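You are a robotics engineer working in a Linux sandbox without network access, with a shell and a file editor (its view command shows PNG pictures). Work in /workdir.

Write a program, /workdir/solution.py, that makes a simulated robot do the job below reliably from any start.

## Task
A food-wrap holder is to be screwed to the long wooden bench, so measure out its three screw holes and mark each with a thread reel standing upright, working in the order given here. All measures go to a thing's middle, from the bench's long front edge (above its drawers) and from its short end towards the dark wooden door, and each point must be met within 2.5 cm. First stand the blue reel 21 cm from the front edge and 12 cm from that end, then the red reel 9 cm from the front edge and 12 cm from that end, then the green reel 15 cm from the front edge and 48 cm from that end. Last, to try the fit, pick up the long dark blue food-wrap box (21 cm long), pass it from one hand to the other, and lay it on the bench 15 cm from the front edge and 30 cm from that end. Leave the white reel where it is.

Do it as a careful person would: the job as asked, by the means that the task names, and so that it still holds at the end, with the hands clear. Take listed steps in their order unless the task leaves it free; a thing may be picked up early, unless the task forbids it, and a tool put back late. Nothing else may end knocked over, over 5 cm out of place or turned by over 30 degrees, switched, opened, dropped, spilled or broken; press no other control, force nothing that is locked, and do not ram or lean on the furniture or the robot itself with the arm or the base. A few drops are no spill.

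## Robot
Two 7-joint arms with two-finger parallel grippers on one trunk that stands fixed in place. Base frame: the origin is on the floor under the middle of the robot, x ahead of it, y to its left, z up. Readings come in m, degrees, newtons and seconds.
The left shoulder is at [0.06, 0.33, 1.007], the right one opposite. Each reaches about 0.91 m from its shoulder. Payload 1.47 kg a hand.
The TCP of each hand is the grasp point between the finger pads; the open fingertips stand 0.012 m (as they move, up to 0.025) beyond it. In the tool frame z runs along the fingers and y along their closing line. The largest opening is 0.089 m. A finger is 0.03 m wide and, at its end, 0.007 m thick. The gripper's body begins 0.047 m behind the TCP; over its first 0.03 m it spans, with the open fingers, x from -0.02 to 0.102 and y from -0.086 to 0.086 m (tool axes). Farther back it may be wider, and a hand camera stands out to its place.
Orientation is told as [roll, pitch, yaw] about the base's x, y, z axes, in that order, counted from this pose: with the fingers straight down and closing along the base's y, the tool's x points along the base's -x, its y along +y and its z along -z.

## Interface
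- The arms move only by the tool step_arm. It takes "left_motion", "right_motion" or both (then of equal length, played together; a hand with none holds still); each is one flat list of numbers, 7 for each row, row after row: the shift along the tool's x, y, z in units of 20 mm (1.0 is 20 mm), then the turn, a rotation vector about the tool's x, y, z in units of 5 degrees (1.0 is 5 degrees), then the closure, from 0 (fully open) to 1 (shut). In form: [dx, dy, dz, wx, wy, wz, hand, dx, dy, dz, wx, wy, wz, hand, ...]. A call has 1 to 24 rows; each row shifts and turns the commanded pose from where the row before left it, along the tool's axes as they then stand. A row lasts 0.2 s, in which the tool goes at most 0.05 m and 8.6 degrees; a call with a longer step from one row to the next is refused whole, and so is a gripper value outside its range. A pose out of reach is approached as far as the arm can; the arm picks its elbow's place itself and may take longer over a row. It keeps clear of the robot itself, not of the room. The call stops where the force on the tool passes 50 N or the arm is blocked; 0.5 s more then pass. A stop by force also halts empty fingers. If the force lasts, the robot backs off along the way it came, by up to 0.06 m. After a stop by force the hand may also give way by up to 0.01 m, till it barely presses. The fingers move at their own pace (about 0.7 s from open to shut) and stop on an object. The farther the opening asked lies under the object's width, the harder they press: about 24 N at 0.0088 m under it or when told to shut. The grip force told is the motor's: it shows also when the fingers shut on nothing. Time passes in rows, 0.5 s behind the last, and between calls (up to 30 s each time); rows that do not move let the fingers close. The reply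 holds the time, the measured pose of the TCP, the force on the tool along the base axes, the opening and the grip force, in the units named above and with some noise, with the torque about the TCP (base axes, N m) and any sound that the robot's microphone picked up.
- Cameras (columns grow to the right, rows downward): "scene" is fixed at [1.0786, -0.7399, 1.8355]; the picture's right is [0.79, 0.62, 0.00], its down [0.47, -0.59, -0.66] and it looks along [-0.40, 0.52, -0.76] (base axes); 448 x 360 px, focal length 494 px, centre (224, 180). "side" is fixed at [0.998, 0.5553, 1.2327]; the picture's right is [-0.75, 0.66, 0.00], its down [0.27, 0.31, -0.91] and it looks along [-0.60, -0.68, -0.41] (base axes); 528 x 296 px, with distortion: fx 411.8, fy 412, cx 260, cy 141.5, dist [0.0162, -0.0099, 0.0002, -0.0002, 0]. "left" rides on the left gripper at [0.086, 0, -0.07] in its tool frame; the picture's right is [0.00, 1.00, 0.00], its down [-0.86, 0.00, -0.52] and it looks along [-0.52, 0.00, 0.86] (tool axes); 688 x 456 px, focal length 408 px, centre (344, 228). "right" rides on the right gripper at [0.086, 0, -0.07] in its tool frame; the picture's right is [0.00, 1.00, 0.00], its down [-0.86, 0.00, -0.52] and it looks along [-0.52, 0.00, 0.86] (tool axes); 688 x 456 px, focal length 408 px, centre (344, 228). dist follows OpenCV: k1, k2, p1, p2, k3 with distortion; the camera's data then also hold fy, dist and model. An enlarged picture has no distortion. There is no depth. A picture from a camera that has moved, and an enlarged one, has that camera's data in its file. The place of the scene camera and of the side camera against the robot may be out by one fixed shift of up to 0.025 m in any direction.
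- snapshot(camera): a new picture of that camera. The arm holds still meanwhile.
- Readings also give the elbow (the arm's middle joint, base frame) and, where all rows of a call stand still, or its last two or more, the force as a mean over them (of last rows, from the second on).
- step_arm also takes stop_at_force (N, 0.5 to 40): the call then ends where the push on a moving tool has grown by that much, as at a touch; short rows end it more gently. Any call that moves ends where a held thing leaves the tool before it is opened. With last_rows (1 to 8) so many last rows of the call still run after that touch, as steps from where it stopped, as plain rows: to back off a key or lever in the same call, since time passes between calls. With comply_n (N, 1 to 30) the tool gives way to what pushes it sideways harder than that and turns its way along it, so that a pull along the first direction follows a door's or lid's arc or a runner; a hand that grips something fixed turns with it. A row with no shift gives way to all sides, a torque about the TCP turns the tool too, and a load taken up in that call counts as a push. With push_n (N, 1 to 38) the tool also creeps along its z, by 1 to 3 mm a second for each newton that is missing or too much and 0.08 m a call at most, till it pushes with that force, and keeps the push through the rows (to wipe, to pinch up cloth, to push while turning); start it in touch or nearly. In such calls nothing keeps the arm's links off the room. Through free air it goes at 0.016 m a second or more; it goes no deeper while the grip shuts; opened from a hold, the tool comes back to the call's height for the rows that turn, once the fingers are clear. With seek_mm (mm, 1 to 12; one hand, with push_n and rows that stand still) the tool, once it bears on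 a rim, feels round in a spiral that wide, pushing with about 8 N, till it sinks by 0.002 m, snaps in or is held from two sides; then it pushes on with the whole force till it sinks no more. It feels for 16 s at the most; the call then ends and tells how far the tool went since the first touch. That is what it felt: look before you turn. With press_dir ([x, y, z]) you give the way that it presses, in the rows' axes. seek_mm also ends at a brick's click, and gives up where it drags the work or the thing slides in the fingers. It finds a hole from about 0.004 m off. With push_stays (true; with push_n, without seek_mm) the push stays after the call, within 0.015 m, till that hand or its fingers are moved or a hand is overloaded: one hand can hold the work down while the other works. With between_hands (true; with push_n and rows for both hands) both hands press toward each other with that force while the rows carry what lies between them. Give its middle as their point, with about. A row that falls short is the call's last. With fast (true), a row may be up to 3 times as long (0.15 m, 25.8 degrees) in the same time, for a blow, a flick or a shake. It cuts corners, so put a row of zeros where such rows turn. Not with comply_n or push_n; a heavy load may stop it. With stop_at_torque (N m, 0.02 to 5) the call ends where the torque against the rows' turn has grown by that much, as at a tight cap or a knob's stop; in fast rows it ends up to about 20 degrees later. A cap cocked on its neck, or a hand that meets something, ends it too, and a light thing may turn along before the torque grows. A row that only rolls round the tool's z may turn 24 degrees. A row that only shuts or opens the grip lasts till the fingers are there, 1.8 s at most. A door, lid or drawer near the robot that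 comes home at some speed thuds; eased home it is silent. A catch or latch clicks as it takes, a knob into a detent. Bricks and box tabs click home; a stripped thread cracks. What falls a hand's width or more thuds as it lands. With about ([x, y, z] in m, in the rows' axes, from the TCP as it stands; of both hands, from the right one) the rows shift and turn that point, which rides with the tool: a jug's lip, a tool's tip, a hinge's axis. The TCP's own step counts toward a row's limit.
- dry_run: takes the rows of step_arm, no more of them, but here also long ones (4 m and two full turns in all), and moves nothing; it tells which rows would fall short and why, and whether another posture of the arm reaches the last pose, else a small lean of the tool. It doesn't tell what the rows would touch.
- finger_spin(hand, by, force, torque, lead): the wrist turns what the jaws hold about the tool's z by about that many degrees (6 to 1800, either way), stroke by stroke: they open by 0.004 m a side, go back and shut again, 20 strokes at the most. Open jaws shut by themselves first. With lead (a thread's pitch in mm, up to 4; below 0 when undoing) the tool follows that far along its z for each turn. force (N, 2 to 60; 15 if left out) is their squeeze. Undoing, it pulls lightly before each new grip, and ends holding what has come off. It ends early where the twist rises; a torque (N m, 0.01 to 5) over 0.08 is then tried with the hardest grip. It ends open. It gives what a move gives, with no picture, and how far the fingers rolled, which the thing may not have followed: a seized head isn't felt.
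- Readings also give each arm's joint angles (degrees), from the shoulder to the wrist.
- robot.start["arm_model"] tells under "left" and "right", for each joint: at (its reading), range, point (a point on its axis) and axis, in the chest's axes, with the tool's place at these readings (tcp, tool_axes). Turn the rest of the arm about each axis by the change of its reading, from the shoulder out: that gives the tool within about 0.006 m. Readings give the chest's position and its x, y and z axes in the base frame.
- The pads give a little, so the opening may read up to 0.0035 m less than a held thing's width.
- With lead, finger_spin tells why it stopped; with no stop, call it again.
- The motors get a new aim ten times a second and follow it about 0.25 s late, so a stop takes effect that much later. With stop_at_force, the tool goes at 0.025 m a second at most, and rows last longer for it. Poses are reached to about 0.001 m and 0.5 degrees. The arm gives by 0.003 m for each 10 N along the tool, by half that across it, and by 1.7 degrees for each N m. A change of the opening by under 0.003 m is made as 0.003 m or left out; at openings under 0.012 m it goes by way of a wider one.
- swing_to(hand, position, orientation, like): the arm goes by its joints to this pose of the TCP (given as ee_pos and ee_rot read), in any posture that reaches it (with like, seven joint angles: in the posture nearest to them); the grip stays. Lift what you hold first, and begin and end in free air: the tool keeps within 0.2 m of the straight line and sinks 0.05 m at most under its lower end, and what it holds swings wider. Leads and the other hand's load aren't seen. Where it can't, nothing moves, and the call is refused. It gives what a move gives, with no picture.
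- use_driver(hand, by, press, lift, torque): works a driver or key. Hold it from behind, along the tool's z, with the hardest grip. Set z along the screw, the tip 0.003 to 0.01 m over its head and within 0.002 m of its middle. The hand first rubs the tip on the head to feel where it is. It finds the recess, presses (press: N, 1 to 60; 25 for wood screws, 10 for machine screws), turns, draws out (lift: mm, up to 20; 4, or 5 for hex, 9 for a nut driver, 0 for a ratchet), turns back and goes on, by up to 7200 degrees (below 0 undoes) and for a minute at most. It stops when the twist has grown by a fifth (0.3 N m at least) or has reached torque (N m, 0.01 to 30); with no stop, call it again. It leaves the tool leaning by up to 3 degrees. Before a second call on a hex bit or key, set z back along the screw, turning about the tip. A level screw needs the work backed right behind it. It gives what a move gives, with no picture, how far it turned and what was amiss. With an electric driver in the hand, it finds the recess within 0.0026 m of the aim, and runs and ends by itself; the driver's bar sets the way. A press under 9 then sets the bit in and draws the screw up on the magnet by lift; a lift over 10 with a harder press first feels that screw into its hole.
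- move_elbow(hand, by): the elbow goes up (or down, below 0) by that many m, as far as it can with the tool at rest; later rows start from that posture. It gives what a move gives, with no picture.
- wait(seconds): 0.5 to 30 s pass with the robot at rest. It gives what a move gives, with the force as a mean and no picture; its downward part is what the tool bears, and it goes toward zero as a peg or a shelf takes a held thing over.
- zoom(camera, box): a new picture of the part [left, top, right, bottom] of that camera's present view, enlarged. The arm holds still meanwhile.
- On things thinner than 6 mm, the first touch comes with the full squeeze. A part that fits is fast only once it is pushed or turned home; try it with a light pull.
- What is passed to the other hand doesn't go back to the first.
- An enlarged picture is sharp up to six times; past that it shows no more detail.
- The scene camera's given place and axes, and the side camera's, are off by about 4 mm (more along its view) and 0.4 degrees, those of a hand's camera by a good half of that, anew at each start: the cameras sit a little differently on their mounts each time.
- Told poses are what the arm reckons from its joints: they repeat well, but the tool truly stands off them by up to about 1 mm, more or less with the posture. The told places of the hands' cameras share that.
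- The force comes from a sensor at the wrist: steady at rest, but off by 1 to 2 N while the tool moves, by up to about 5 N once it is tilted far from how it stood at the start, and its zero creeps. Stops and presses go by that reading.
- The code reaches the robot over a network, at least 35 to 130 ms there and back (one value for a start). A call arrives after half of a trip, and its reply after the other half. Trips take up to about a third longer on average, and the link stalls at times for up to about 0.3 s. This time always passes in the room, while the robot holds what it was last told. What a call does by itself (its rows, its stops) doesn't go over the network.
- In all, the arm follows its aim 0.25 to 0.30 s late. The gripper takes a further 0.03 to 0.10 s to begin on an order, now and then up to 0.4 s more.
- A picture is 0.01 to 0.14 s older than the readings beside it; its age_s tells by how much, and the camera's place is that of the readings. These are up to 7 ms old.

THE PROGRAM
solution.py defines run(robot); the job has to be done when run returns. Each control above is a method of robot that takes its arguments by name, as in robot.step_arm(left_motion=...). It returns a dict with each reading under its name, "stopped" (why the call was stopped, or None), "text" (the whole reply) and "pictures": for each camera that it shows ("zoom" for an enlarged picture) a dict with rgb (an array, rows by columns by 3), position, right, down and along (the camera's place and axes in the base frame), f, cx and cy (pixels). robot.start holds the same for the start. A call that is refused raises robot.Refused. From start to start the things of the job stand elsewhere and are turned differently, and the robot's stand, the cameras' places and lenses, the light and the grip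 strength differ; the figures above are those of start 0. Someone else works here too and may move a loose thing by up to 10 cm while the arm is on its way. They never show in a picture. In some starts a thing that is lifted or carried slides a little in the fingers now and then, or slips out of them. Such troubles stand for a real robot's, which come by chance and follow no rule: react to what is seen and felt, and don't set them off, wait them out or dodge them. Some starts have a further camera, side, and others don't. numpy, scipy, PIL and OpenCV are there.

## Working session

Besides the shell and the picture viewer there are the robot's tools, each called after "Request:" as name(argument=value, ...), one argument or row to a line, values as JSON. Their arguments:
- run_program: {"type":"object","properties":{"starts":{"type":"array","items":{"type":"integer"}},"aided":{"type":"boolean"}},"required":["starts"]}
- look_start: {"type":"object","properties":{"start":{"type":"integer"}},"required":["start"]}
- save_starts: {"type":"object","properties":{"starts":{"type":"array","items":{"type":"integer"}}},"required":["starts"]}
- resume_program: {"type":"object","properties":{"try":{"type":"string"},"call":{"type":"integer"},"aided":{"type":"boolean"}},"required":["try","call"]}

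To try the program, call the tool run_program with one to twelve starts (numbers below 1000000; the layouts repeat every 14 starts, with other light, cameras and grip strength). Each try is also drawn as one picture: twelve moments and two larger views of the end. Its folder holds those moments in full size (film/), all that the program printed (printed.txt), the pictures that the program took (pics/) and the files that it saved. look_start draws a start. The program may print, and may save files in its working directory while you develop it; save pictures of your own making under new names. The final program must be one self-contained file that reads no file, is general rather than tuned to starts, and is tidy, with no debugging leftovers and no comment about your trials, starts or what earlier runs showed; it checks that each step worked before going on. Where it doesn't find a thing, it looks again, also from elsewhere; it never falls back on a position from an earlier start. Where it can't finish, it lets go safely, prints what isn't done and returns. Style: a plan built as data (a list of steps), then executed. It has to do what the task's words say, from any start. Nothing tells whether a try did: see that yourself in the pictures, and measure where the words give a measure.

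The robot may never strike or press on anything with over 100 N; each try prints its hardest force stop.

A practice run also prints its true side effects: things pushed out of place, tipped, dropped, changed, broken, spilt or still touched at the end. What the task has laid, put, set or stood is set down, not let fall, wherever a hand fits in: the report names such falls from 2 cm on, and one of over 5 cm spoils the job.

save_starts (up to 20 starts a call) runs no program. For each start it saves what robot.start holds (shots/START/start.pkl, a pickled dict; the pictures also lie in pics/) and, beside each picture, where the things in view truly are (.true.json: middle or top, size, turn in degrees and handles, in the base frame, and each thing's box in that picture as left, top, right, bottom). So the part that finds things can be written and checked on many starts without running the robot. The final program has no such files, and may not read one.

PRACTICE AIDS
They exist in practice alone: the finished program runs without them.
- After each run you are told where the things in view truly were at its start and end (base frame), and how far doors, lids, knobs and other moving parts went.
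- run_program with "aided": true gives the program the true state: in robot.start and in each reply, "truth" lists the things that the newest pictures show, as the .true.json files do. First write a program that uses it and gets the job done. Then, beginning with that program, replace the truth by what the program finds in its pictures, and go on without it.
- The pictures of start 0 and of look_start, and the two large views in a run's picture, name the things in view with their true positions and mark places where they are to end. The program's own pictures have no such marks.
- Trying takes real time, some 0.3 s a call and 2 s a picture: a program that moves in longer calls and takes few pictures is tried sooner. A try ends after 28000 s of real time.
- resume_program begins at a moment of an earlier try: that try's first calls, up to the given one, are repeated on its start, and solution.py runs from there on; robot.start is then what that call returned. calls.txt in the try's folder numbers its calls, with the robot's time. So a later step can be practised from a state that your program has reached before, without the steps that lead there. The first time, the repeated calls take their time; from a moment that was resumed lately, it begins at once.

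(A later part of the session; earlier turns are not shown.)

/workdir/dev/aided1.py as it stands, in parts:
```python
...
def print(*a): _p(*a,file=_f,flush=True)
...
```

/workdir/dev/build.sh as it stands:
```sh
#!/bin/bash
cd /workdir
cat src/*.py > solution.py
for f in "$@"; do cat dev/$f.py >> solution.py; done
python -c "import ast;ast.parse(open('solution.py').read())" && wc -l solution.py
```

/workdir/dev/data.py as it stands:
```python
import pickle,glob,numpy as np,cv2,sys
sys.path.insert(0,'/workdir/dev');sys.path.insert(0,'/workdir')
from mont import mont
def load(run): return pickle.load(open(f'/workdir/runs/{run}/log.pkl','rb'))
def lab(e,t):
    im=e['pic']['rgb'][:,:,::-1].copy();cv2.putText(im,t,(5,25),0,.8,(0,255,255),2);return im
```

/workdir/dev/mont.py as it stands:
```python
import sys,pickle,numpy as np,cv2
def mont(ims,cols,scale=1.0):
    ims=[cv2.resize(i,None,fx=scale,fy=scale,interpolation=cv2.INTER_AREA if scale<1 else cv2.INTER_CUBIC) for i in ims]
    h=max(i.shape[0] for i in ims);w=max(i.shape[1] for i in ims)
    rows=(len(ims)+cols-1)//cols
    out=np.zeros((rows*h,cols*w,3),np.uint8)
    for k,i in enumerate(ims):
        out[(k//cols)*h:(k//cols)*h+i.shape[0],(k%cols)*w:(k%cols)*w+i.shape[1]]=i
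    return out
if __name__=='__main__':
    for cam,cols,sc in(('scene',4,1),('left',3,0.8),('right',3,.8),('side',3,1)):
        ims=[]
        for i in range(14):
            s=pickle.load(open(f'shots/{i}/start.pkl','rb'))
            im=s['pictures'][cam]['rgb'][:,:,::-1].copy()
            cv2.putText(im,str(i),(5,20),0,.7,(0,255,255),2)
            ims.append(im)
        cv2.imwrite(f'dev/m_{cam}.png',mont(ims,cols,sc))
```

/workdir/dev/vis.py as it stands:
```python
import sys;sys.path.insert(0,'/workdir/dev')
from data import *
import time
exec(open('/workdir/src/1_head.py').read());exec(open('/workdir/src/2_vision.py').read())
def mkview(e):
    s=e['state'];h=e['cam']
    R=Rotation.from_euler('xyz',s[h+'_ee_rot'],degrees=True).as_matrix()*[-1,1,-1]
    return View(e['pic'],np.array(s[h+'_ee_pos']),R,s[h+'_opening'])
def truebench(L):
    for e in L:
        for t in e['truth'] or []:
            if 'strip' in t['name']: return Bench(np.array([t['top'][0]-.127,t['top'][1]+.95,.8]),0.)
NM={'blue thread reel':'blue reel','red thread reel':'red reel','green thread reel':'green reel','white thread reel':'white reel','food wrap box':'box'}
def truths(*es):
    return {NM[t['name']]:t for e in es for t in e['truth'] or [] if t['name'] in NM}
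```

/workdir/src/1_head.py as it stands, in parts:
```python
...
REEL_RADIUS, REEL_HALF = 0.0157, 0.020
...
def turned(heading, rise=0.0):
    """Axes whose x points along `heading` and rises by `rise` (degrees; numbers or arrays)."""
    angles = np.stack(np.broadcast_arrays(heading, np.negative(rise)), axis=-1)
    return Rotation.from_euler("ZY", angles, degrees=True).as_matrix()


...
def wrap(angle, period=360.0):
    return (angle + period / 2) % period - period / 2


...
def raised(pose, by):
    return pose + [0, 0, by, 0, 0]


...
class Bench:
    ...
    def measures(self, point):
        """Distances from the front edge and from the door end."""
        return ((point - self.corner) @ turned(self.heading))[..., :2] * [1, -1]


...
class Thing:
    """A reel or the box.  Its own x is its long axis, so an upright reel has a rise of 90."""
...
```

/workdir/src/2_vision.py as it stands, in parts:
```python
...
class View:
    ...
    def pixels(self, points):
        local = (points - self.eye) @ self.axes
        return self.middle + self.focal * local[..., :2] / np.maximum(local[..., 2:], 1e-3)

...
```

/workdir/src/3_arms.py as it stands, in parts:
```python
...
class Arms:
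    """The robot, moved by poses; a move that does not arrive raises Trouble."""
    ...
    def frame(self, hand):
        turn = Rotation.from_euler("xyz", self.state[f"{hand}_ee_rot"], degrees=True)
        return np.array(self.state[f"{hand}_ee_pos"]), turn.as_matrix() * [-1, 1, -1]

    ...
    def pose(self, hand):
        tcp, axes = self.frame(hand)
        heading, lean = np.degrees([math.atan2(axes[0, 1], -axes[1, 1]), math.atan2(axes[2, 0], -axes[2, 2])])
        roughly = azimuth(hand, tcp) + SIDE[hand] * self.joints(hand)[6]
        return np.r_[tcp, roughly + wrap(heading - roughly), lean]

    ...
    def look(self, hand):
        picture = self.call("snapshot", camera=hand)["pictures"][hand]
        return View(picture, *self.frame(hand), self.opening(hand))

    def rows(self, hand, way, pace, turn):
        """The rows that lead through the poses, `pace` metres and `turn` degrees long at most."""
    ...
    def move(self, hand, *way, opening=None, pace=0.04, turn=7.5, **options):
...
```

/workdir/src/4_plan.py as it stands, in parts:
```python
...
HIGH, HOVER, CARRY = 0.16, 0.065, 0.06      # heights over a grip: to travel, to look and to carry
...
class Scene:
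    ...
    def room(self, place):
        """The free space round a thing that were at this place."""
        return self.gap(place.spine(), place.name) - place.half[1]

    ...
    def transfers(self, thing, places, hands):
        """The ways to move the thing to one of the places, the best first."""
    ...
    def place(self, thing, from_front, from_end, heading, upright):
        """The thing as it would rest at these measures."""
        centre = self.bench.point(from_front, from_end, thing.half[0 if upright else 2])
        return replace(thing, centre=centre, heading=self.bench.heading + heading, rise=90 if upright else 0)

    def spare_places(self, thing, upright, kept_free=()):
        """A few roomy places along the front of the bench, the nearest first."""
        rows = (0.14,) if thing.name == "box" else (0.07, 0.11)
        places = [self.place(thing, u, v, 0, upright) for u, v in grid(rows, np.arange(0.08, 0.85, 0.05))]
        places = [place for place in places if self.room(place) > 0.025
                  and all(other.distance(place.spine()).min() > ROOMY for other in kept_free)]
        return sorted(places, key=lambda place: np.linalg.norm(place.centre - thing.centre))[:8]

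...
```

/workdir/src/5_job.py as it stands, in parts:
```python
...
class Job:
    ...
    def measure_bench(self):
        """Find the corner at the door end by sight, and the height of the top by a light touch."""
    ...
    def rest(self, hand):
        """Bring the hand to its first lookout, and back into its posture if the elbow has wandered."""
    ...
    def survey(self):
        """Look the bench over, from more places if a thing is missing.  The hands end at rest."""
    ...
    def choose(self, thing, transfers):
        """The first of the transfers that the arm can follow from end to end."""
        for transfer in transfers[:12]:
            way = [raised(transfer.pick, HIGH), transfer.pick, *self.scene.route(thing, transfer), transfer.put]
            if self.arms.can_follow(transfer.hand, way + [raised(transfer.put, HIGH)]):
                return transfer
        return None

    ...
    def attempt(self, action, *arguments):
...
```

View /workdir/dev/a.png

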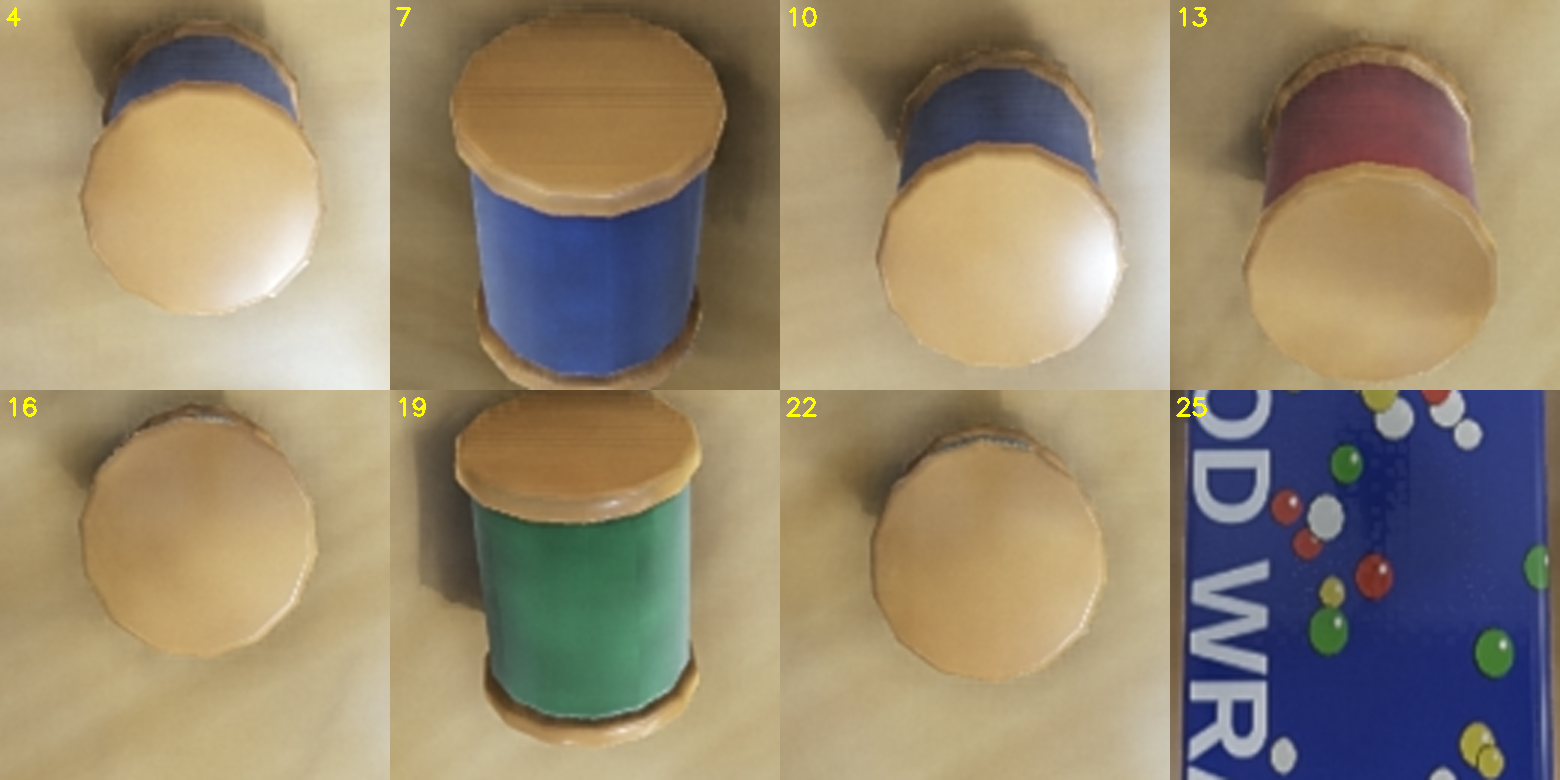

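```bash
cd /workdir && tail -5 runs/008_start11/calls.txt | cut -c1-150; cat > dev/probe_zoom.py <<'EOF'


def run(robot):
    job=Job(robot);job.bench=Bench(np.array([.47,.37,.8]),0.);A=job.arms;out=[]
    for name,c,hand in(('blue',(.682,.246),'left'),('red',(.561,.247),'left'),('green',(.621,-.11),'right')):
        c=np.r_[c,.82]
        for hd in ((-170,-120) if hand=='left' else (170,130)):
            p=np.r_[c+turned(hd)@[.03,0,.10],hd,-25]
            A.move(hand,raised(p,.1),p,opening=.089)
            v=A.look(hand);x,y=v.pixels(c)
            z=robot.zoom(camera=hand,box=[int(x-75),int(y-75),int(x+75),int(y+75)])['pictures']['zoom']
            out.append((name,z));A.move(hand,raised(p,.1))
        job.rest(hand)
    _pk.dump(out,open('zoom.pkl','wb'))
EOF
dev/build.sh debug probe_zoom
```

```text
162 343.3 s step_arm
163 346.9 s step_arm
164 350.6 s step_arm
165 350.7 s snapshot
166 350.8 s snapshot
1103 solution.py
```

Request:
resume_program(
  try="008_start11",
  call=164,
  aided=true,
)

```text
start 11: the program ran to its end; ended at 385 s after 28 calls; force stops 0; side effects: reel tipped; reel tipped; picture: runs/009_start11/film.png
truly, at the start (base frame, m): blue thread reel middle [0.689, 0.0, 0.82], turned 85.0 degrees; front edge strip top [0.597, -0.58, 0.8], turned -90.0 degrees; red thread reel middle [0.597, 0.007, 0.82], turned -172.0 degrees; green thread reel middle [0.618, 0.076, 0.82], turned -89.0 degrees; food wrap box middle [0.648, -0.168, 0.825], turned 180.0 degrees
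truly, at the end (base frame, m): 
truly, parts that move: spoon drawer slides from 0 (shut) to 320 (open) mm: 0 at the start, 0 to 0 on the way, 0 at the end; egg steamer start key slides from 0 (shut) to 3 (open) mm: -0 at the start, -0 to -0 on the way, -0 at the end
```

```bash
cd /workdir/dev && ls ../runs/009_start11 && python - <<'EOF'
from data import *
Z=pickle.load(open('/workdir/runs/009_start11/zoom.pkl','rb'));ims=[]
for n,z in Z:
    print(n,z['rgb'].shape,z['f'],z['cx'],z['cy'])
    im=cv2.rotate(z['rgb'][:,:,::-1].copy(),cv2.ROTATE_180);im=cv2.resize(im,(520,520),interpolation=cv2.INTER_AREA);cv2.putText(im,n,(5,25),0,.8,(0,255,255),2);ims.append(im)
cv2.imwrite('a.png',mont([ims[i] for i in (0,2,4,1,3,5)],3))
EOF
```

```text
calls.txt
dbg.txt
film
film.png
pics
printed.txt
solution.py
zoom.pkl
blue (456, 688, 3) 1240.1 353.1 422.6
blue (456, 688, 3) 1240.1 341.0 428.6
red (456, 688, 3) 1240.1 337.9 428.6
red (456, 688, 3) 1240.1 341.0 416.5
green (456, 688, 3) 1240.1 337.9 407.4
green (456, 688, 3) 1240.1 334.9 422.6
```

View /workdir/dev/a.png

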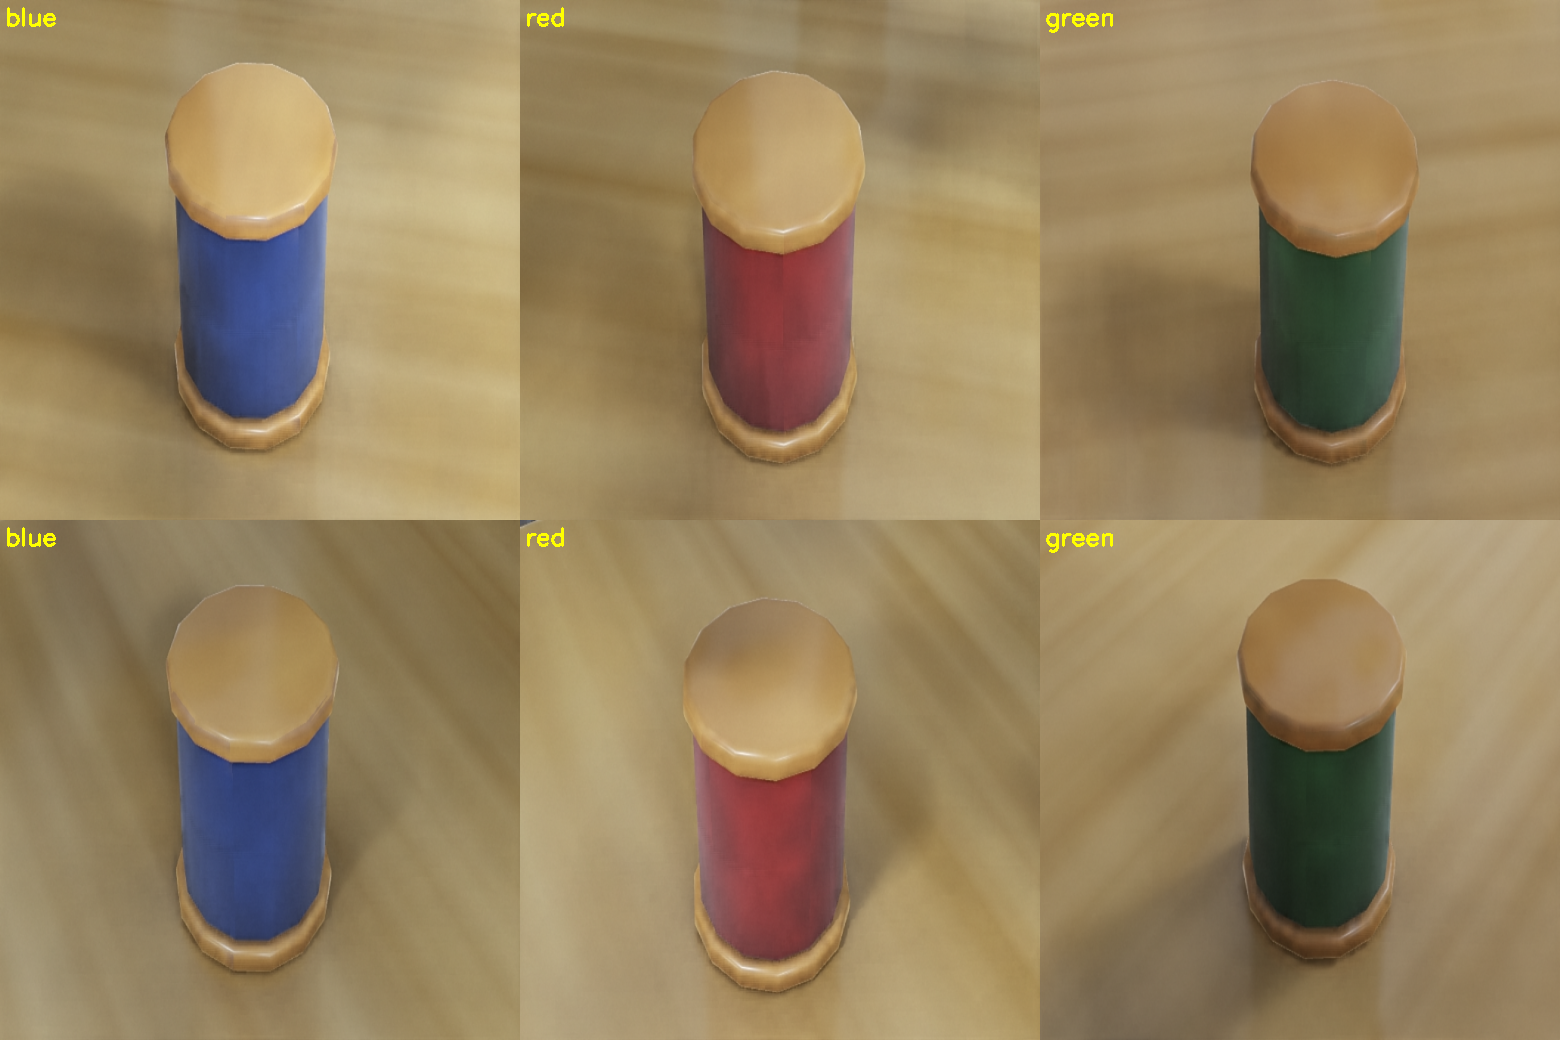

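```bash
cd /workdir/dev && python - <<'EOF'
from vis import *
L=load('008_start11')
for e in L[5:12]:
    for t in e['truth'] or []:
        if 'blue' in t['name']: print(e['tag'],t)
print([len(e['truth'] or []) for e in L])
EOF
cd ..; for r in runs/005_start{0,3,7,10} runs/008_start{2,9}; do echo $r; grep -B2 -A2 -E "left the tool" $r/dbg.txt | grep -E "truth|left the tool" | grep -v TROUBLE | cut -c1-120; done; grep -E "choose" runs/008_start2/dbg.txt
```

```text
survey {'name': 'blue thread reel', 'centre': [0.722, 0.242, 0.815], 'size': [0.032, 0.032, 0.04], 'yaw': 123.0, 'tilt': 90, 'foot_top_z': [0.794, 0.836]}
survey {'name': 'blue thread reel', 'centre': [0.722, 0.242, 0.815], 'size': [0.032, 0.032, 0.04], 'yaw': 123.0, 'tilt': 90, 'foot_top_z': [0.794, 0.836]}
line_up {'name': 'blue thread reel', 'centre': [0.722, 0.242, 0.815], 'size': [0.032, 0.032, 0.04], 'yaw': 123.0, 'tilt': 90, 'foot_top_z': [0.794, 0.836]}
[9, 8, 5, 5, 16, 5, 5, 14, 0, 0, 0, 0, 0, 0, 0, 0, 0, 0, 0, 0, 0, 0, 0, 0, 0, 0, 0, 0, 0, 0, 0, 0, 0, 0, 0]
runs/005_start0
     truth green thread reel [0.644, 0.091, 0.82] -> [0.644, 0.09, 0.875] -150.0 0
80.6 left [0.629, -0.008, 0.886, 149.5, 17.4] op 0.0 F [0.8, 0.5, -0.7] ERR [0.011 0.1   0.042 7.657 0.214] stopped in r
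     truth green thread reel [0.644, 0.09, 0.875] -> [0.603, -0.043, 0.815] 161.0 90
runs/005_start3
     truth blue thread reel [0.688, -0.014, 0.82] -> [0.688, -0.014, 0.875] 145.0 1
28.1 left [0.677, 0.251, 0.856, 172.6, 18.1] op 0.0 F [0.6, 1.2, 0.7] ERR [ 0.     0.001  0.011 -0.048 -0.006] stopped i
     truth blue thread reel [0.688, -0.014, 0.875] -> [0.674, 0.174, 0.815] 174.0 90
     truth green thread reel [0.615, 0.062, 0.82] -> [0.614, 0.062, 0.876] -60.0 0
77.2 left [0.617, -0.103, 0.888, 141.9, 17.3] op 0.0 F [0.9, 1.0, 0.7] ERR [-0.     0.005  0.043  0.057  0.114] stopped 
     truth green thread reel [0.614, 0.062, 0.876] -> [0.618, -0.053, 0.82] -52.0 0
runs/005_start7
     truth red thread reel [0.606, -0.008, 0.82] -> [0.607, -0.008, 0.874] 52.0 0
52.7 left [0.576, 0.164, 0.884, 163.2, 0.6] op 0.0 F [0.5, 0.2, -0.3] ERR [ 0.016 -0.086  0.043 -7.71   0.087] stopped i
     truth red thread reel [0.607, -0.008, 0.874] -> [0.595, 0.131, 0.815] -29.0 90
runs/005_start10
     truth red thread reel [0.62, -0.01, 0.82] -> [0.62, -0.01, 0.876] 180.0 1
53.5 left [0.608, 0.221, 0.884, 169.4, 3.8] op 0.0 F [-0.3, -0.3, -0.6] ERR [-1.000e-03 -2.900e-02  4.200e-02 -2.324e+00
     truth red thread reel [0.62, -0.01, 0.876] -> [0.611, 0.169, 0.82] -173.0 0
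runs/008_start2
        truth blue thread reel [0.689, 0.142, 0.817] -178.0 87
  47.8 step_ l [0.691, 0.132, 0.892] [-0.0, 8.0] op 0.0 18.3 F [0.2, 0.7, -0.1] q [46, 42, -39, 80, 27, 58, 2] stopped i
        truth blue thread reel [0.687, 0.14, 0.815] -174.0 90
runs/008_start9
        truth green thread reel [0.608, 0.006, 0.82] 112.0 0
 104.9 step_ r [0.609, -0.033, 0.892] [27.0, 16.0] op 0.0 21.9 F [0.3, 0.3, -0.4] q [63, 29, -39, 103, 28, 39, -16] stop
  > choose left 0.057 [0.654, 0.064, 0.831, -30.0, 8.0] [0.68, 0.299, 0.831, 0.0, 8.0] (0.1s)
  > choose left 0.057 [0.686, 0.149, 0.833, 96.025, -25.0] [0.566, 0.193, 0.831, -15.0, 55.0] (0.2s)
  > choose left 0.057 [0.578, 0.189, 0.831, -15.0, 8.0] [0.68, 0.299, 0.831, 0.0, 8.0] (0.1s)
  > choose left 0.057 [0.582, 0.045, 0.831, -30.0, 8.0] [0.56, 0.299, 0.831, 0.0, 8.0] (0.1s)
  > choose left 0.057 [0.624, 0.119, 0.832, -15.0, 16.0] [0.619, -0.06, 0.832, -30.0, 16.0] (0.1s)
  > choose right 0.071 [0.536, -0.221, 0.833, -0.211, 40.0] [0.592, 0.059, 0.833, 90.0, 40.0] (0.2s)
  > choose right 0.071 [0.589, -0.212, 0.833, 0.536, 40.0] [0.592, 0.059, 0.833, 90.0, 40.0] (0.1s)
```

```bash
cd /workdir && cat > dev/probe_slip.py <<'EOF'


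import pickle,re
def run(robot):
    global CARRY
    job=Job(robot);A=job.arms;T={};rec=[];last={}
    call=A.call
    def call2(c,**k):
        r=call(c,**k)
        for t in r.get('truth') or []:
            if 'centre' in t: T[t['name'].replace(' thread','')]=t
        if c=='step_arm':
            h='left' if 'left_motion' in k else 'right'
            if r['stopped'] and 'left the tool' in r['stopped']: last.update(rows=k[h+'_motion'],before=A.frame(h),text=r['stopped'],stop=r[h+'_ee_pos'],t0=A.state['clock'],t1=r['clock'])
        return r
    A.call=call2
    job.measure_bench();job.survey();B=job.bench
    rng=np.random.default_rng(int(abs(robot.start['left_ee_pos'][0])*1e4))
    def thing(n):
        t=T[n];up=not 45<t['tilt']<135
        return Thing(n,np.r_[t['centre'][:2],B.top+(REEL_HALF if up else REEL_RADIUS)],0 if up else t['yaw']+90,90 if up else 0)
    job.line_up=lambda th,tr:(A.move(tr.hand,raised(tr.pick,HIGH),raised(tr.pick,HOVER),opening=tr.opening),(th,tr.pick))[1]
    job.box_hands=['left'];names=['blue reel','red reel','green reel']
    best=lambda th,pl:job.choose(th,job.scene.transfers(th,pl,['left']))
    try:
      for i in range(21):
        n=names[i%3]
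        for m in names: job.scene.things[m]=thing(m)
        th=thing(n);v0=B.measures(th.centre)[1]
        if i%3==2: job.rest('left')
        if T[n]['centre'][2]<.7: continue
        for k in range(50):
            pl=job.scene.place(th,rng.uniform(.09,.21),rng.uniform(.1,.16) if v0>.26 else rng.uniform(.34,.42),0,True)
            if job.scene.room(pl)>.035: break
        CARRY=float(rng.choice([.06,.04,.025]));tr=best(th,[pl]) if th.upright else None
        if tr is None: continue
        last.clear();e=dict(n=n,h=CARRY,lean=tr.pick[4],tilt0=T[n]['tilt'],pick=tr.pick,centre=th.centre,put=tr.put);rec.append(e)
        if job.attempt(job.relocate,th,tr): continue
        A.state=A.call('wait',seconds=1)
        e.update(last,end=dict(T[n]),slip=True);CARRY=.05
        for k in range(4):
            for m in names: job.scene.things[m]=thing(m)
            th=thing(n)
            if th.upright or T[n]['centre'][2]<.7: break
            tr=best(th,job.scene.spare_places(th,True))
            if tr is None: break
            if job.attempt(job.relocate,th,tr) and k==0: e.update(right_heading=tr.pick[3],right_tilt=T[n]['tilt'])
    finally: pickle.dump(rec,open('slips.pkl','wb'))
EOF
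dev/build.sh probe_slip
```

```text
1088 solution.py
```

Request:
run_program(
  starts=[0,2,3,4,7,9,10,11],
  aided=true,
)

```text
start 0: the program ran to its end; ended at 526 s after 235 calls; force stops 0; side effects: reel tipped; picture: runs/010_start0/film.png
truly, at the start (base frame, m): blue thread reel middle [0.696, 0.006, 0.82], turned 62.0 degrees; front edge strip top [0.597, -0.58, 0.8], turned -90.0 degrees; red thread reel middle [0.602, -0.027, 0.82], turned 172.0 degrees; green thread reel middle [0.644, 0.091, 0.82], turned -150.0 degrees; food wrap box middle [0.631, -0.448, 0.825], turned 180.0 degrees
truly, at the end (base frame, m): 
truly, parts that move: spoon drawer slides from 0 (shut) to 320 (open) mm: 0 at the start, 0 to 0 on the way, 0 at the end; egg steamer start key slides from 0 (shut) to 3 (open) mm: -0 at the start, -0 to -0 on the way, -0 at the end; chopstick drawer slides from 0 (shut) to 320 (open) mm: 0 at the start, 0 to 0 on the way, 0 at the end
Trouble: stopped in row 10 (left hand): the held thing left the tool.
Trouble: stopped in row 8 (left hand): the held thing left the tool.
Trouble: something is under what the left hand holds.

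start 2: the program ran to its end; ended at 574 s after 247 calls; force stops 0; side effects: none; picture: runs/010_start2/film.png
truly, at the start (base frame, m): blue thread reel middle [0.654, 0.063, 0.82], turned 71.0 degrees; front edge strip top [0.597, -0.53, 0.8], turned -90.0 degrees; red thread reel middle [0.583, 0.044, 0.82], turned -111.0 degrees; green thread reel middle [0.627, 0.118, 0.82], turned -4.0 degrees; food wrap box middle [0.598, -0.218, 0.825], turned 180.0 degrees
truly, at the end (base frame, m): blue thread reel middle [0.573, 0.075, 0.82], turned 68.0 degrees; front edge strip top [0.597, -0.53, 0.8], turned -90.0 degrees; red thread reel middle [0.57, 0.267, 0.82], turned 83.0 degrees; green thread reel middle [0.66, 0.041, 0.82], turned -142.0 degrees; food wrap box middle [0.598, -0.218, 0.825], turned 180.0 degrees; white thread reel middle [0.76, 0.08, 0.82], turned 180.0 degrees; small water jug middle [0.866, 0.15, 0.86], turned 180.0 degrees; egg middle [0.88, 0.014, 0.824], turned 34.0 degrees; egg middle [0.88, -0.034, 0.824], turned 34.0 degrees; egg dish middle [0.88, -0.01, 0.811], turned 180.0 degrees; spoon drawer middle [0.675, 0.107, 0.663], slid to 0.0 (shut 0.0, open 0.32); batter jug middle [0.856, -0.18, 0.85], turned 180.0 degrees; red bean cup middle [0.83, 0.3, 0.83], turned 180.0 degrees; egg steamer start key middle [1.04, -0.038, 0.823], slid to -0.0 (shut 0.0, open 0.003); steel ice beaker middle [0.94, 0.33, 0.84], turned 180.0 degrees; batter spoon middle [0.975, -0.18, 0.803], turned -90.0 degrees
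truly, parts that move: spoon drawer slides from 0 (shut) to 320 (open) mm: 0 at the start, 0 to 0 on the way, 0 at the end; egg steamer start key slides from 0 (shut) to 3 (open) mm: -0 at the start, -0 to -0 on the way, -0 at the end; chopstick drawer slides from 0 (shut) to 320 (open) mm: 0 at the start, 0 to 0 on the way, 0 at the end
Trouble: stopped in row 17 (left hand): the held thing left the tool.
Trouble: stopped in row 7 (left hand): the held thing left the tool.
Trouble: stopped in row 5 (left hand): the held thing left the tool.
Trouble: stopped in row 24 (left hand): the held thing left the tool.

start 3: the program ran to its end; ended at 458 s after 215 calls; force stops 0; side effects: reel tipped; reel tipped; picture: runs/010_start3/film.png
truly, at the start (base frame, m): blue thread reel middle [0.688, -0.014, 0.82], turned 146.0 degrees; front edge strip top [0.597, -0.58, 0.8], turned -90.0 degrees; red thread reel middle [0.582, -0.013, 0.82], turned -128.0 degrees; green thread reel middle [0.615, 0.062, 0.82], turned -60.0 degrees; food wrap box middle [0.546, -0.336, 0.825], turned 180.0 degrees
truly, at the end (base frame, m): 
truly, parts that move: spoon drawer slides from 0 (shut) to 320 (open) mm: 0 at the start, 0 to 0 on the way, 0 at the end; egg steamer start key slides from 0 (shut) to 3 (open) mm: -0 at the start, -0 to -0 on the way, -0 at the end; chopstick drawer slides from 0 (shut) to 320 (open) mm: 0 at the start, 0 to 0 on the way, 0 at the end
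Trouble: something is under what the left hand holds.
Trouble: something is under what the left hand holds.
Trouble: stopped in row 16 (left hand): the held thing left the tool.
Trouble: the left hand has fallen short of its aim.

start 4: the program ran to its end; ended at 382 s after 173 calls; force stops 0; side effects: reel tipped; reel tipped; reel tipped; picture: runs/010_start4/film.png
truly, at the start (base frame, m): blue thread reel middle [0.757, 0.014, 0.82], turned -61.0 degrees; front edge strip top [0.647, -0.58, 0.8], turned -90.0 degrees; red thread reel middle [0.647, -0.008, 0.82], turned 79.0 degrees; green thread reel middle [0.689, 0.063, 0.82], turned 140.0 degrees; food wrap box middle [0.701, -0.297, 0.825], turned 180.0 degrees
truly, at the end (base frame, m): 
truly, parts that move: spoon drawer slides from 0 (shut) to 320 (open) mm: 0 at the start, 0 to 0 on the way, 0 at the end; egg steamer start key slides from 0 (shut) to 3 (open) mm: -0 at the start, -0 to -0 on the way, -0 at the end; chopstick drawer slides from 0 (shut) to 320 (open) mm: 0 at the start, 0 to 0 on the way, 0 at the end
Trouble: stopped in row 18 (left hand): the held thing left the tool.
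Trouble: stopped in row 13 (left hand): the held thing left the tool.
Trouble: stopped in row 18 (left hand): the held thing left the tool.
Trouble: stopped in row 13 (left hand): the held thing left the tool.

start 7: the program ran to its end; ended at 491 s after 218 calls; force stops 0; side effects: none; picture: runs/010_start7/film.png
truly, at the start (base frame, m): blue thread reel middle [0.666, -0.012, 0.82], turned 110.0 degrees; front edge strip top [0.597, -0.58, 0.8], turned -90.0 degrees; red thread reel middle [0.606, -0.008, 0.82], turned 52.0 degrees; green thread reel middle [0.647, 0.06, 0.82], turned 154.0 degrees; food wrap box middle [0.682, -0.197, 0.825], turned 180.0 degrees; white thread reel middle [0.76, 0.03, 0.82], turned 180.0 degrees
truly, at the end (base frame, m): blue thread reel middle [0.671, 0.268, 0.82], turned 141.0 degrees; front edge strip top [0.597, -0.58, 0.8], turned -90.0 degrees; red thread reel middle [0.658, 0.238, 0.82], turned 120.0 degrees; green thread reel middle [0.592, 0.011, 0.82], turned 113.0 degrees; food wrap box middle [0.682, -0.197, 0.825], turned 180.0 degrees; white thread reel middle [0.76, 0.03, 0.82], turned 180.0 degrees; small water jug middle [0.866, 0.1, 0.86], turned 180.0 degrees; spoon drawer middle [0.675, 0.057, 0.663], slid to 0.0 (shut 0.0, open 0.32); egg middle [0.88, -0.036, 0.824], turned 34.0 degrees; egg dish middle [0.88, -0.06, 0.811], turned 180.0 degrees; egg middle [0.88, -0.084, 0.824], turned 34.0 degrees; red bean cup middle [0.83, 0.25, 0.83], turned 180.0 degrees; batter jug middle [0.856, -0.23, 0.85], turned 180.0 degrees
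truly, parts that move: spoon drawer slides from 0 (shut) to 320 (open) mm: 0 at the start, 0 to 0 on the way, 0 at the end; egg steamer start key slides from 0 (shut) to 3 (open) mm: -0 at the start, -0 to -0 on the way, -0 at the end; chopstick drawer slides from 0 (shut) to 320 (open) mm: 0 at the start, 0 to 0 on the way, 0 at the end
Trouble: something is under what the left hand holds.
Trouble: stopped in row 6 (left hand): the held thing left the tool.
Trouble: stopped in row 9 (left hand): the held thing left the tool.

start 9: the program ran to its end; ended at 493 s after 220 calls; force stops 0; side effects: reel tipped; picture: runs/010_start9/film.png
truly, at the start (base frame, m): blue thread reel middle [0.651, -0.032, 0.82], turned -68.0 degrees; front edge strip top [0.597, -0.58, 0.8], turned -90.0 degrees; red thread reel middle [0.551, 0.006, 0.82], turned 140.0 degrees; green thread reel middle [0.592, 0.097, 0.82], turned 94.0 degrees; food wrap box middle [0.559, -0.327, 0.825], turned -180.0 degrees
truly, at the end (base frame, m): blue thread reel middle [0.585, 0.255, 0.815], turned -173.0 degrees; front edge strip top [0.597, -0.58, 0.8], turned -90.0 degrees; red thread reel middle [0.605, -0.014, 0.82], turned 118.0 degrees; green thread reel middle [0.671, -0.004, 0.82], turned 59.0 degrees; food wrap box middle [0.559, -0.327, 0.825], turned -180.0 degrees; white thread reel middle [0.76, 0.03, 0.82], turned -180.0 degrees; small water jug middle [0.866, 0.1, 0.86], turned -180.0 degrees; egg middle [0.88, -0.036, 0.824], turned 34.0 degrees; egg middle [0.88, -0.084, 0.824], turned 34.0 degrees; egg dish middle [0.88, -0.06, 0.811], turned 180.0 degrees; spoon drawer middle [0.675, 0.057, 0.663], slid to 0.0 (shut 0.0, open 0.32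); batter jug middle [0.856, -0.23, 0.85], turned -180.0 degrees; red bean cup middle [0.83, 0.25, 0.83], turned 180.0 degrees; egg steamer start key middle [1.04, -0.088, 0.823], slid to -0.0 (shut 0.0, open 0.003); steel ice beaker middle [0.94, 0.28, 0.84], turned -180.0 degrees; batter spoon middle [0.975, -0.23, 0.803], turned -90.0 degrees
truly, parts that move: spoon drawer slides from 0 (shut) to 320 (open) mm: 0 at the start, 0 to 0 on the way, 0 at the end; egg steamer start key slides from 0 (shut) to 3 (open) mm: -0 at the start, -0 to -0 on the way, -0 at the end; chopstick drawer slides from 0 (shut) to 320 (open) mm: 0 at the start, 0 to 0 on the way, 0 at the end
Trouble: something is under what the left hand holds.
Trouble: something is under what the left hand holds.
Trouble: something is under what the left hand holds.

start 10: the program ran to its end; ended at 405 s after 190 calls; force stops 0; side effects: reel tipped; reel tipped; picture: runs/010_start10/film.png
truly, at the start (base frame, m): blue thread reel middle [0.708, 0.007, 0.82], turned 1.0 degrees; front edge strip top [0.647, -0.58, 0.8], turned -90.0 degrees; red thread reel middle [0.62, -0.01, 0.82], turned 180.0 degrees; green thread reel middle [0.642, 0.058, 0.82], turned 91.0 degrees; food wrap box middle [0.733, -0.265, 0.825], turned 180.0 degrees
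truly, at the end (base frame, m): blue thread reel middle [0.59, 0.089, 0.82], turned -53.0 degrees; front edge strip top [0.647, -0.58, 0.8], turned -90.0 degrees; red thread reel middle [0.724, 0.252, 0.815], turned 170.0 degrees; green thread reel middle [0.644, 0.269, 0.82], turned 157.0 degrees; food wrap box middle [0.733, -0.265, 0.825], turned 180.0 degrees; red bean cup middle [0.88, 0.25, 0.83], turned 180.0 degrees; white thread reel middle [0.81, 0.03, 0.82], turned 180.0 degrees; small water jug middle [0.916, 0.1, 0.86], turned 180.0 degrees; steel ice beaker middle [0.99, 0.28, 0.84], turned 180.0 degrees; spoon drawer middle [0.725, 0.057, 0.663], slid to 0.0 (shut 0.0, open 0.32)
truly, parts that move: spoon drawer slides from 0 (shut) to 320 (open) mm: 0 at the start, 0 to 0 on the way, 0 at the end; egg steamer start key slides from 0 (shut) to 3 (open) mm: -0 at the start, -0 to -0 on the way, -0 at the end; chopstick drawer slides from 0 (shut) to 320 (open) mm: 0 at the start, 0 to 0 on the way, 0 at the end
Trouble: stopped in row 14 (left hand): the held thing left the tool.
Trouble: stopped in row 19 (left hand): the held thing left the tool.
Trouble: stopped in row 9 (left hand): the held thing left the tool.
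Trouble: stopped in row 5 (left hand): the held thing left the tool.
Trouble: stopped in row 5 (left hand): the held thing left the tool.

start 11: the program ran to its end; ended at 536 s after 227 calls; force stops 0; side effects: none; picture: runs/010_start11/film.png
truly, at the start (base frame, m): blue thread reel middle [0.689, 0.0, 0.82], turned 85.0 degrees; front edge strip top [0.597, -0.58, 0.8], turned -90.0 degrees; red thread reel middle [0.597, 0.007, 0.82], turned -172.0 degrees; green thread reel middle [0.618, 0.076, 0.82], turned -89.0 degrees; food wrap box middle [0.648, -0.168, 0.825], turned 180.0 degrees
truly, at the end (base frame, m): blue thread reel middle [0.564, 0.208, 0.82], turned 172.0 degrees; front edge strip top [0.597, -0.58, 0.8], turned -90.0 degrees; red thread reel middle [0.683, 0.208, 0.82], turned -172.0 degrees; green thread reel middle [0.616, -0.05, 0.82], turned 26.0 degrees; food wrap box middle [0.648, -0.168, 0.825], turned 180.0 degrees; white thread reel middle [0.76, 0.03, 0.82], turned 180.0 degrees; egg middle [0.88, -0.036, 0.824], turned 34.0 degrees; egg middle [0.88, -0.084, 0.824], turned 34.0 degrees; egg dish middle [0.88, -0.06, 0.811], turned 180.0 degrees; small water jug middle [0.866, 0.1, 0.86], turned 180.0 degrees; batter jug middle [0.856, -0.23, 0.85], turned 180.0 degrees; spoon drawer middle [0.675, 0.057, 0.663], slid to 0.0 (shut 0.0, open 0.32); red bean cup middle [0.83, 0.25, 0.83], turned 180.0 degrees
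truly, parts that move: spoon drawer slides from 0 (shut) to 320 (open) mm: 0 at the start, 0 to 0 on the way, 0 at the end; egg steamer start key slides from 0 (shut) to 3 (open) mm: -0 at the start, -0 to -0 on the way, -0 at the end; chopstick drawer slides from 0 (shut) to 320 (open) mm: 0 at the start, 0 to 0 on the way, 0 at the end
Trouble: something is under what the left hand holds.
Trouble: stopped in row 17 (left hand): the held thing left the tool.
Trouble: stopped in row 10 (left hand): the held thing left the tool.
Trouble: stopped in row 17 (left hand): the held thing left the tool.
```

```bash
cd /workdir/dev && cat > t_slips.py <<'EOF'
from vis import *
import re
np.set_printoptions(precision=0,suppress=True,linewidth=170)
cnt={};rows=[]
for run in sorted(glob.glob('/workdir/runs/'+sys.argv[1])):
    for i,e in enumerate(pickle.load(open(run+'/slips.pkl','rb'))):
        c=cnt.setdefault(e['h'],[0,0,0]);c[0]+=1
        if not e.get('slip'): continue
        end=e['end'];tag=f"{run[-7:]} #{i:2d} {e['n'][:4]} h{e['h']:.3f} lean{e['lean']:2.0f} tilt {e['tilt0']}->{end['tilt']:3d}"
        if 'rows' not in e:
            c[2]+=1;rows.append((e['h'],tag+f" NO-LEAVE end-pick {(np.array(end['centre'])-e['centre'])*1e3} end-put {(end['centre']-e['put'][:3])*1e3}"));continue
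        c[1]+=1
        p,R=e['before'];path=[p]
        for r in np.reshape(e['rows'],(-1,7)):
            p=p+R@r[:3]*.02;R=R@Rotation.from_rotvec(r[3:6]*5,degrees=True).as_matrix();path.append(p)
        path=np.array(path);N=int(re.search(r'row (\d+)',e['text']).group(1))
        k=np.linalg.norm(path-e['stop'],axis=1).argmin()
        drop=path[max(N-3,0)];d=(np.array(end['centre'])-drop)[:2]
        run_=path[min(max(N-2,1),len(path)-1)]-path[min(max(N-2,1),len(path)-1)-1]
        s=f"{tag} row {N}/{len(path)-1} at {k} dropz {(drop[2]-e['pick'][2])*1e3:.0f} run {run_*1e3} disp {d*1e3}"
        if 45<end['tilt']<135 and 'right_heading' in e:
            top=e['right_heading']+(180 if (e['right_tilt']>90)!=(e['tilt0']>90) else 0)
            s+=f" along-top {d@turned(top)[:2,0]*1e3:.0f} aside {d@turned(top)[:2,1]*1e3:.0f} top {wrap(top):.0f}"
        rows.append((e['h'],s))
for h,s in sorted(rows,key=lambda r:r[0]):print(s)
print('height: carries, left the tool, other',cnt)
EOF
python t_slips.py '010_*'
```

```text
_start3 # 9 blue h0.025 lean 0 tilt 0->  0 NO-LEAVE end-pick [  -6. -273.    0.] end-put [-0. -2. -9.]
_start0 # 4 red  h0.040 lean24 tilt 0->  0 row 10/20 at 9 dropz 40 run [  0. -19.   0.] disp [7. 6.]
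_start0 #18 blue h0.040 lean 8 tilt 0->  0 NO-LEAVE end-pick [ 1. -1.  1.] end-put [  84. -187.  -10.]
start10 #12 blue h0.040 lean 8 tilt 180->180 row 5/22 at 5 dropz 27 run [ 0.  0. 13.] disp [ 2. -2.]
start11 # 5 gree h0.040 lean 0 tilt 0-> 90 row 10/10 at 9 dropz 40 run [ 3. 19.  0.] disp [-17.  41.] along-top 38 aside 22 top 82
_start2 #17 gree h0.040 lean 0 tilt 0-> 90 row 5/17 at 5 dropz 40 run [ -7. -19.   0.] disp [  5. -31.]
_start3 # 2 gree h0.040 lean 0 tilt 0->  0 NO-LEAVE end-pick [ 1. -1.  0.] end-put [  29. -166.   -9.]
_start3 # 8 gree h0.040 lean16 tilt 0-> 90 row 16/16 at 15 dropz 40 run [ -5. -18.   0.] disp [ 16. -36.] along-top 39 aside 5 top -74
_start4 # 2 gree h0.040 lean16 tilt 0->  0 row 18/18 at 17 dropz 40 run [ 4. 17.  0.] disp [12. 12.]
_start4 # 8 blue h0.040 lean16 tilt 0-> 90 row 13/14 at 13 dropz 40 run [ -1. -19.   0.] disp [ 17. -34.]
_start7 # 0 blue h0.040 lean16 tilt 0->  0 NO-LEAVE end-pick [-1.  2.  1.] end-put [  44. -253.  -12.]
_start7 #11 gree h0.040 lean 8 tilt 0->  0 row 9/20 at 9 dropz 40 run [  4. -11.   0.] disp [-5.  8.]
_start9 # 5 gree h0.040 lean 8 tilt 0->  0 NO-LEAVE end-pick [ 0. -1.  0.] end-put [-60. 226. -11.]
_start9 #13 red  h0.040 lean 0 tilt 0->  0 NO-LEAVE end-pick [ 0. -1.  0.] end-put [ -38. -256.   -9.]
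_start9 #15 blue h0.040 lean 0 tilt 0->  0 NO-LEAVE end-pick [-1.  0.  0.] end-put [  5. 233.  -9.]
_start0 #11 gree h0.060 lean 8 tilt 0-> 90 row 8/18 at 7 dropz 60 run [ -8. -18.   0.] disp [33. -8.] along-top 34 aside 2 top -16
start10 # 1 red  h0.060 lean 8 tilt 0->  0 row 14/24 at 14 dropz 60 run [-2. -0.  0.] disp [ 1. -2.]
start10 # 4 red  h0.060 lean 8 tilt 0-> 90 row 19/19 at 18 dropz 60 run [ 8. 17.  0.] disp [15. 40.]
start10 #10 blue h0.060 lean24 tilt 0-> 90 row 9/16 at 8 dropz 60 run [-7. 17.  0.] disp [ 29. -21.] along-top 35 aside 1 top -37
start10 #14 blue h0.060 lean 0 tilt 180->180 row 5/22 at 5 dropz 30 run [-0.  0. 15.] disp [-1.  0.]
start11 # 2 gree h0.060 lean 0 tilt 0->  0 NO-LEAVE end-pick [ 0. -1.  1.] end-put [ -44. -178.   -9.]
start11 # 4 red  h0.060 lean 8 tilt 0->  0 row 17/20 at 16 dropz 60 run [ -0. -18.   0.] disp [ 2. -4.]
start11 #14 gree h0.060 lean16 tilt 0->  0 row 17/20 at 16 dropz 60 run [  1. -19.   0.] disp [ 2. -6.]
_start2 #13 red  h0.060 lean 8 tilt 0-> 90 row 17/17 at 16 dropz 60 run [-0. 19.  0.] disp [-38. 126.] along-top -126 aside 36 top -57
_start2 #15 blue h0.060 lean 0 tilt 0->  0 row 7/17 at 6 dropz 60 run [  1. -19.   0.] disp [ 2. -5.]
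_start3 # 7 red  h0.060 lean16 tilt 0-> 90 row 14/14 at 14 dropz 60 run [  5. -18.   0.] disp [57. -9.]
_start4 #10 gree h0.060 lean 8 tilt 0-> 90 row 18/22 at 17 dropz 60 run [15.  8.  0.] disp [41. -1.]
_start7 # 9 blue h0.060 lean16 tilt 0->  0 row 6/24 at 6 dropz 60 run [-3.  8.  0.] disp [3. 1.]
height: carries, left the tool, other {0.04: [47, 8, 6], 0.06: [58, 12, 1], 0.025: [45, 0, 1]}
```

```bash
cd /workdir && sed -n 1,32p runs/010_start7/calls.txt | tr '\n' ';'; cat > dev/probe_state.py <<'EOF'


def run(robot):
    s=robot.start;A=Arms(robot)
    print(s['text'][:300]);print(A.pose('left'),s['left_opening'],[t for t in s.get('truth',[]) if 'blue' in t['name']])
    for c in('left','scene'): robot.snapshot(camera=c)
EOF
dev/build.sh probe_state
```

```text
1 4.8 s step_arm;2 4.9 s snapshot;3 7.8 s step_arm;4 7.9 s snapshot;5 11.4 s step_arm;6 13.8 s step_arm;7 14.8 s step_arm;8 16.4 s step_arm;9 21.6 s step_arm;10 22.8 s step_arm;11 22.8 s snapshot;12 22.9 s snapshot;13 25.3 s dry_run;14 30.7 s step_arm;15 34.0 s step_arm;16 35.7 s step_arm;17 41.0 s step_arm;18 42.5 s step_arm;19 43.5 s step_arm;20 47.0 s step_arm;21 48.1 s step_arm;22 49.3 s step_arm;23 50.7 s step_arm;24 52.6 s step_arm;25 54.2 s wait;26 54.6 s dry_run;27 56.4 s step_arm;28 60.4 s step_arm;29 61.6 s step_arm;30 65.9 s step_arm;31 68.3 s step_arm;32 69.4 s step_arm;1046 solution.py
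```

Request:
resume_program(
  try="010_start7",
  call=19,
  aided=true,
)

```text
start 7: the program ran to its end; ended at 44 s after 2 calls; force stops 0; side effects: reel is still touched; picture: runs/011_start7/film.png
truly, at the start (base frame, m): blue thread reel middle [0.666, -0.012, 0.82], turned 110.0 degrees; front edge strip top [0.597, -0.58, 0.8], turned -90.0 degrees; red thread reel middle [0.606, -0.008, 0.82], turned 52.0 degrees; green thread reel middle [0.647, 0.06, 0.82], turned 154.0 degrees; food wrap box middle [0.682, -0.197, 0.825], turned 180.0 degrees; white thread reel middle [0.76, 0.03, 0.82], turned 180.0 degrees
truly, at the end (base frame, m): blue thread reel middle [0.627, 0.242, 0.82], turned 143.0 degrees; front edge strip top [0.597, -0.58, 0.8], turned -90.0 degrees; red thread reel middle [0.606, -0.008, 0.82], turned 52.0 degrees; green thread reel middle [0.647, 0.06, 0.82], turned 154.0 degrees; food wrap box middle [0.682, -0.197, 0.825], turned 180.0 degrees; red bean cup middle [0.83, 0.25, 0.83], turned 180.0 degrees; white thread reel middle [0.76, 0.03, 0.82], turned 180.0 degrees; spoon drawer middle [0.675, 0.057, 0.663], slid to 0.0 (shut 0.0, open 0.32); small water jug middle [0.866, 0.1, 0.86], turned 180.0 degrees; steel ice beaker middle [0.94, 0.28, 0.84], turned 180.0 degrees; egg middle [0.88, -0.036, 0.824], turned 34.0 degrees; egg dish middle [0.88, -0.06, 0.811], turned 180.0 degrees; egg middle [0.88, -0.084, 0.824], turned 34.0 degrees
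truly, parts that move: spoon drawer slides from 0 (shut) to 320 (open) mm: 0 at the start, 0 to 0 on the way, 0 at the end; chopstick drawer slides from 0 (shut) to 320 (open) mm: 0 at the start, 0 to 0 on the way, 0 at the end
clock: 43.5
left_ee_pos: [0.6227, 0.2434, 0.8642]
left_ee_rot: [0.1, 16.0, 165.0]
left_contact_force: [-0.2, 0.2, 0.1]
left_wrist_torque: [-0.01, -0.04, 0.0]
left_opening: 0.0296
left_finger_force: 27.3
left_joint angles: [65.5, 33.4, -62.4, 115.6, 50.1, 40.9, -40.4]
left_elbow: [0.178, 0.1843, 1.23
[  0.6227       0.2434       0.8642     -15.02756376  16.00002312] 0.0296 [{'name': 'blue thread reel', 'centre': [0.627, 0.242, 0.82], 'size': [0.032, 0.032, 0.04], 'yaw': 143.0, 'tilt': 0, 'foot_top_z': [0.8, 0.84]}]
```

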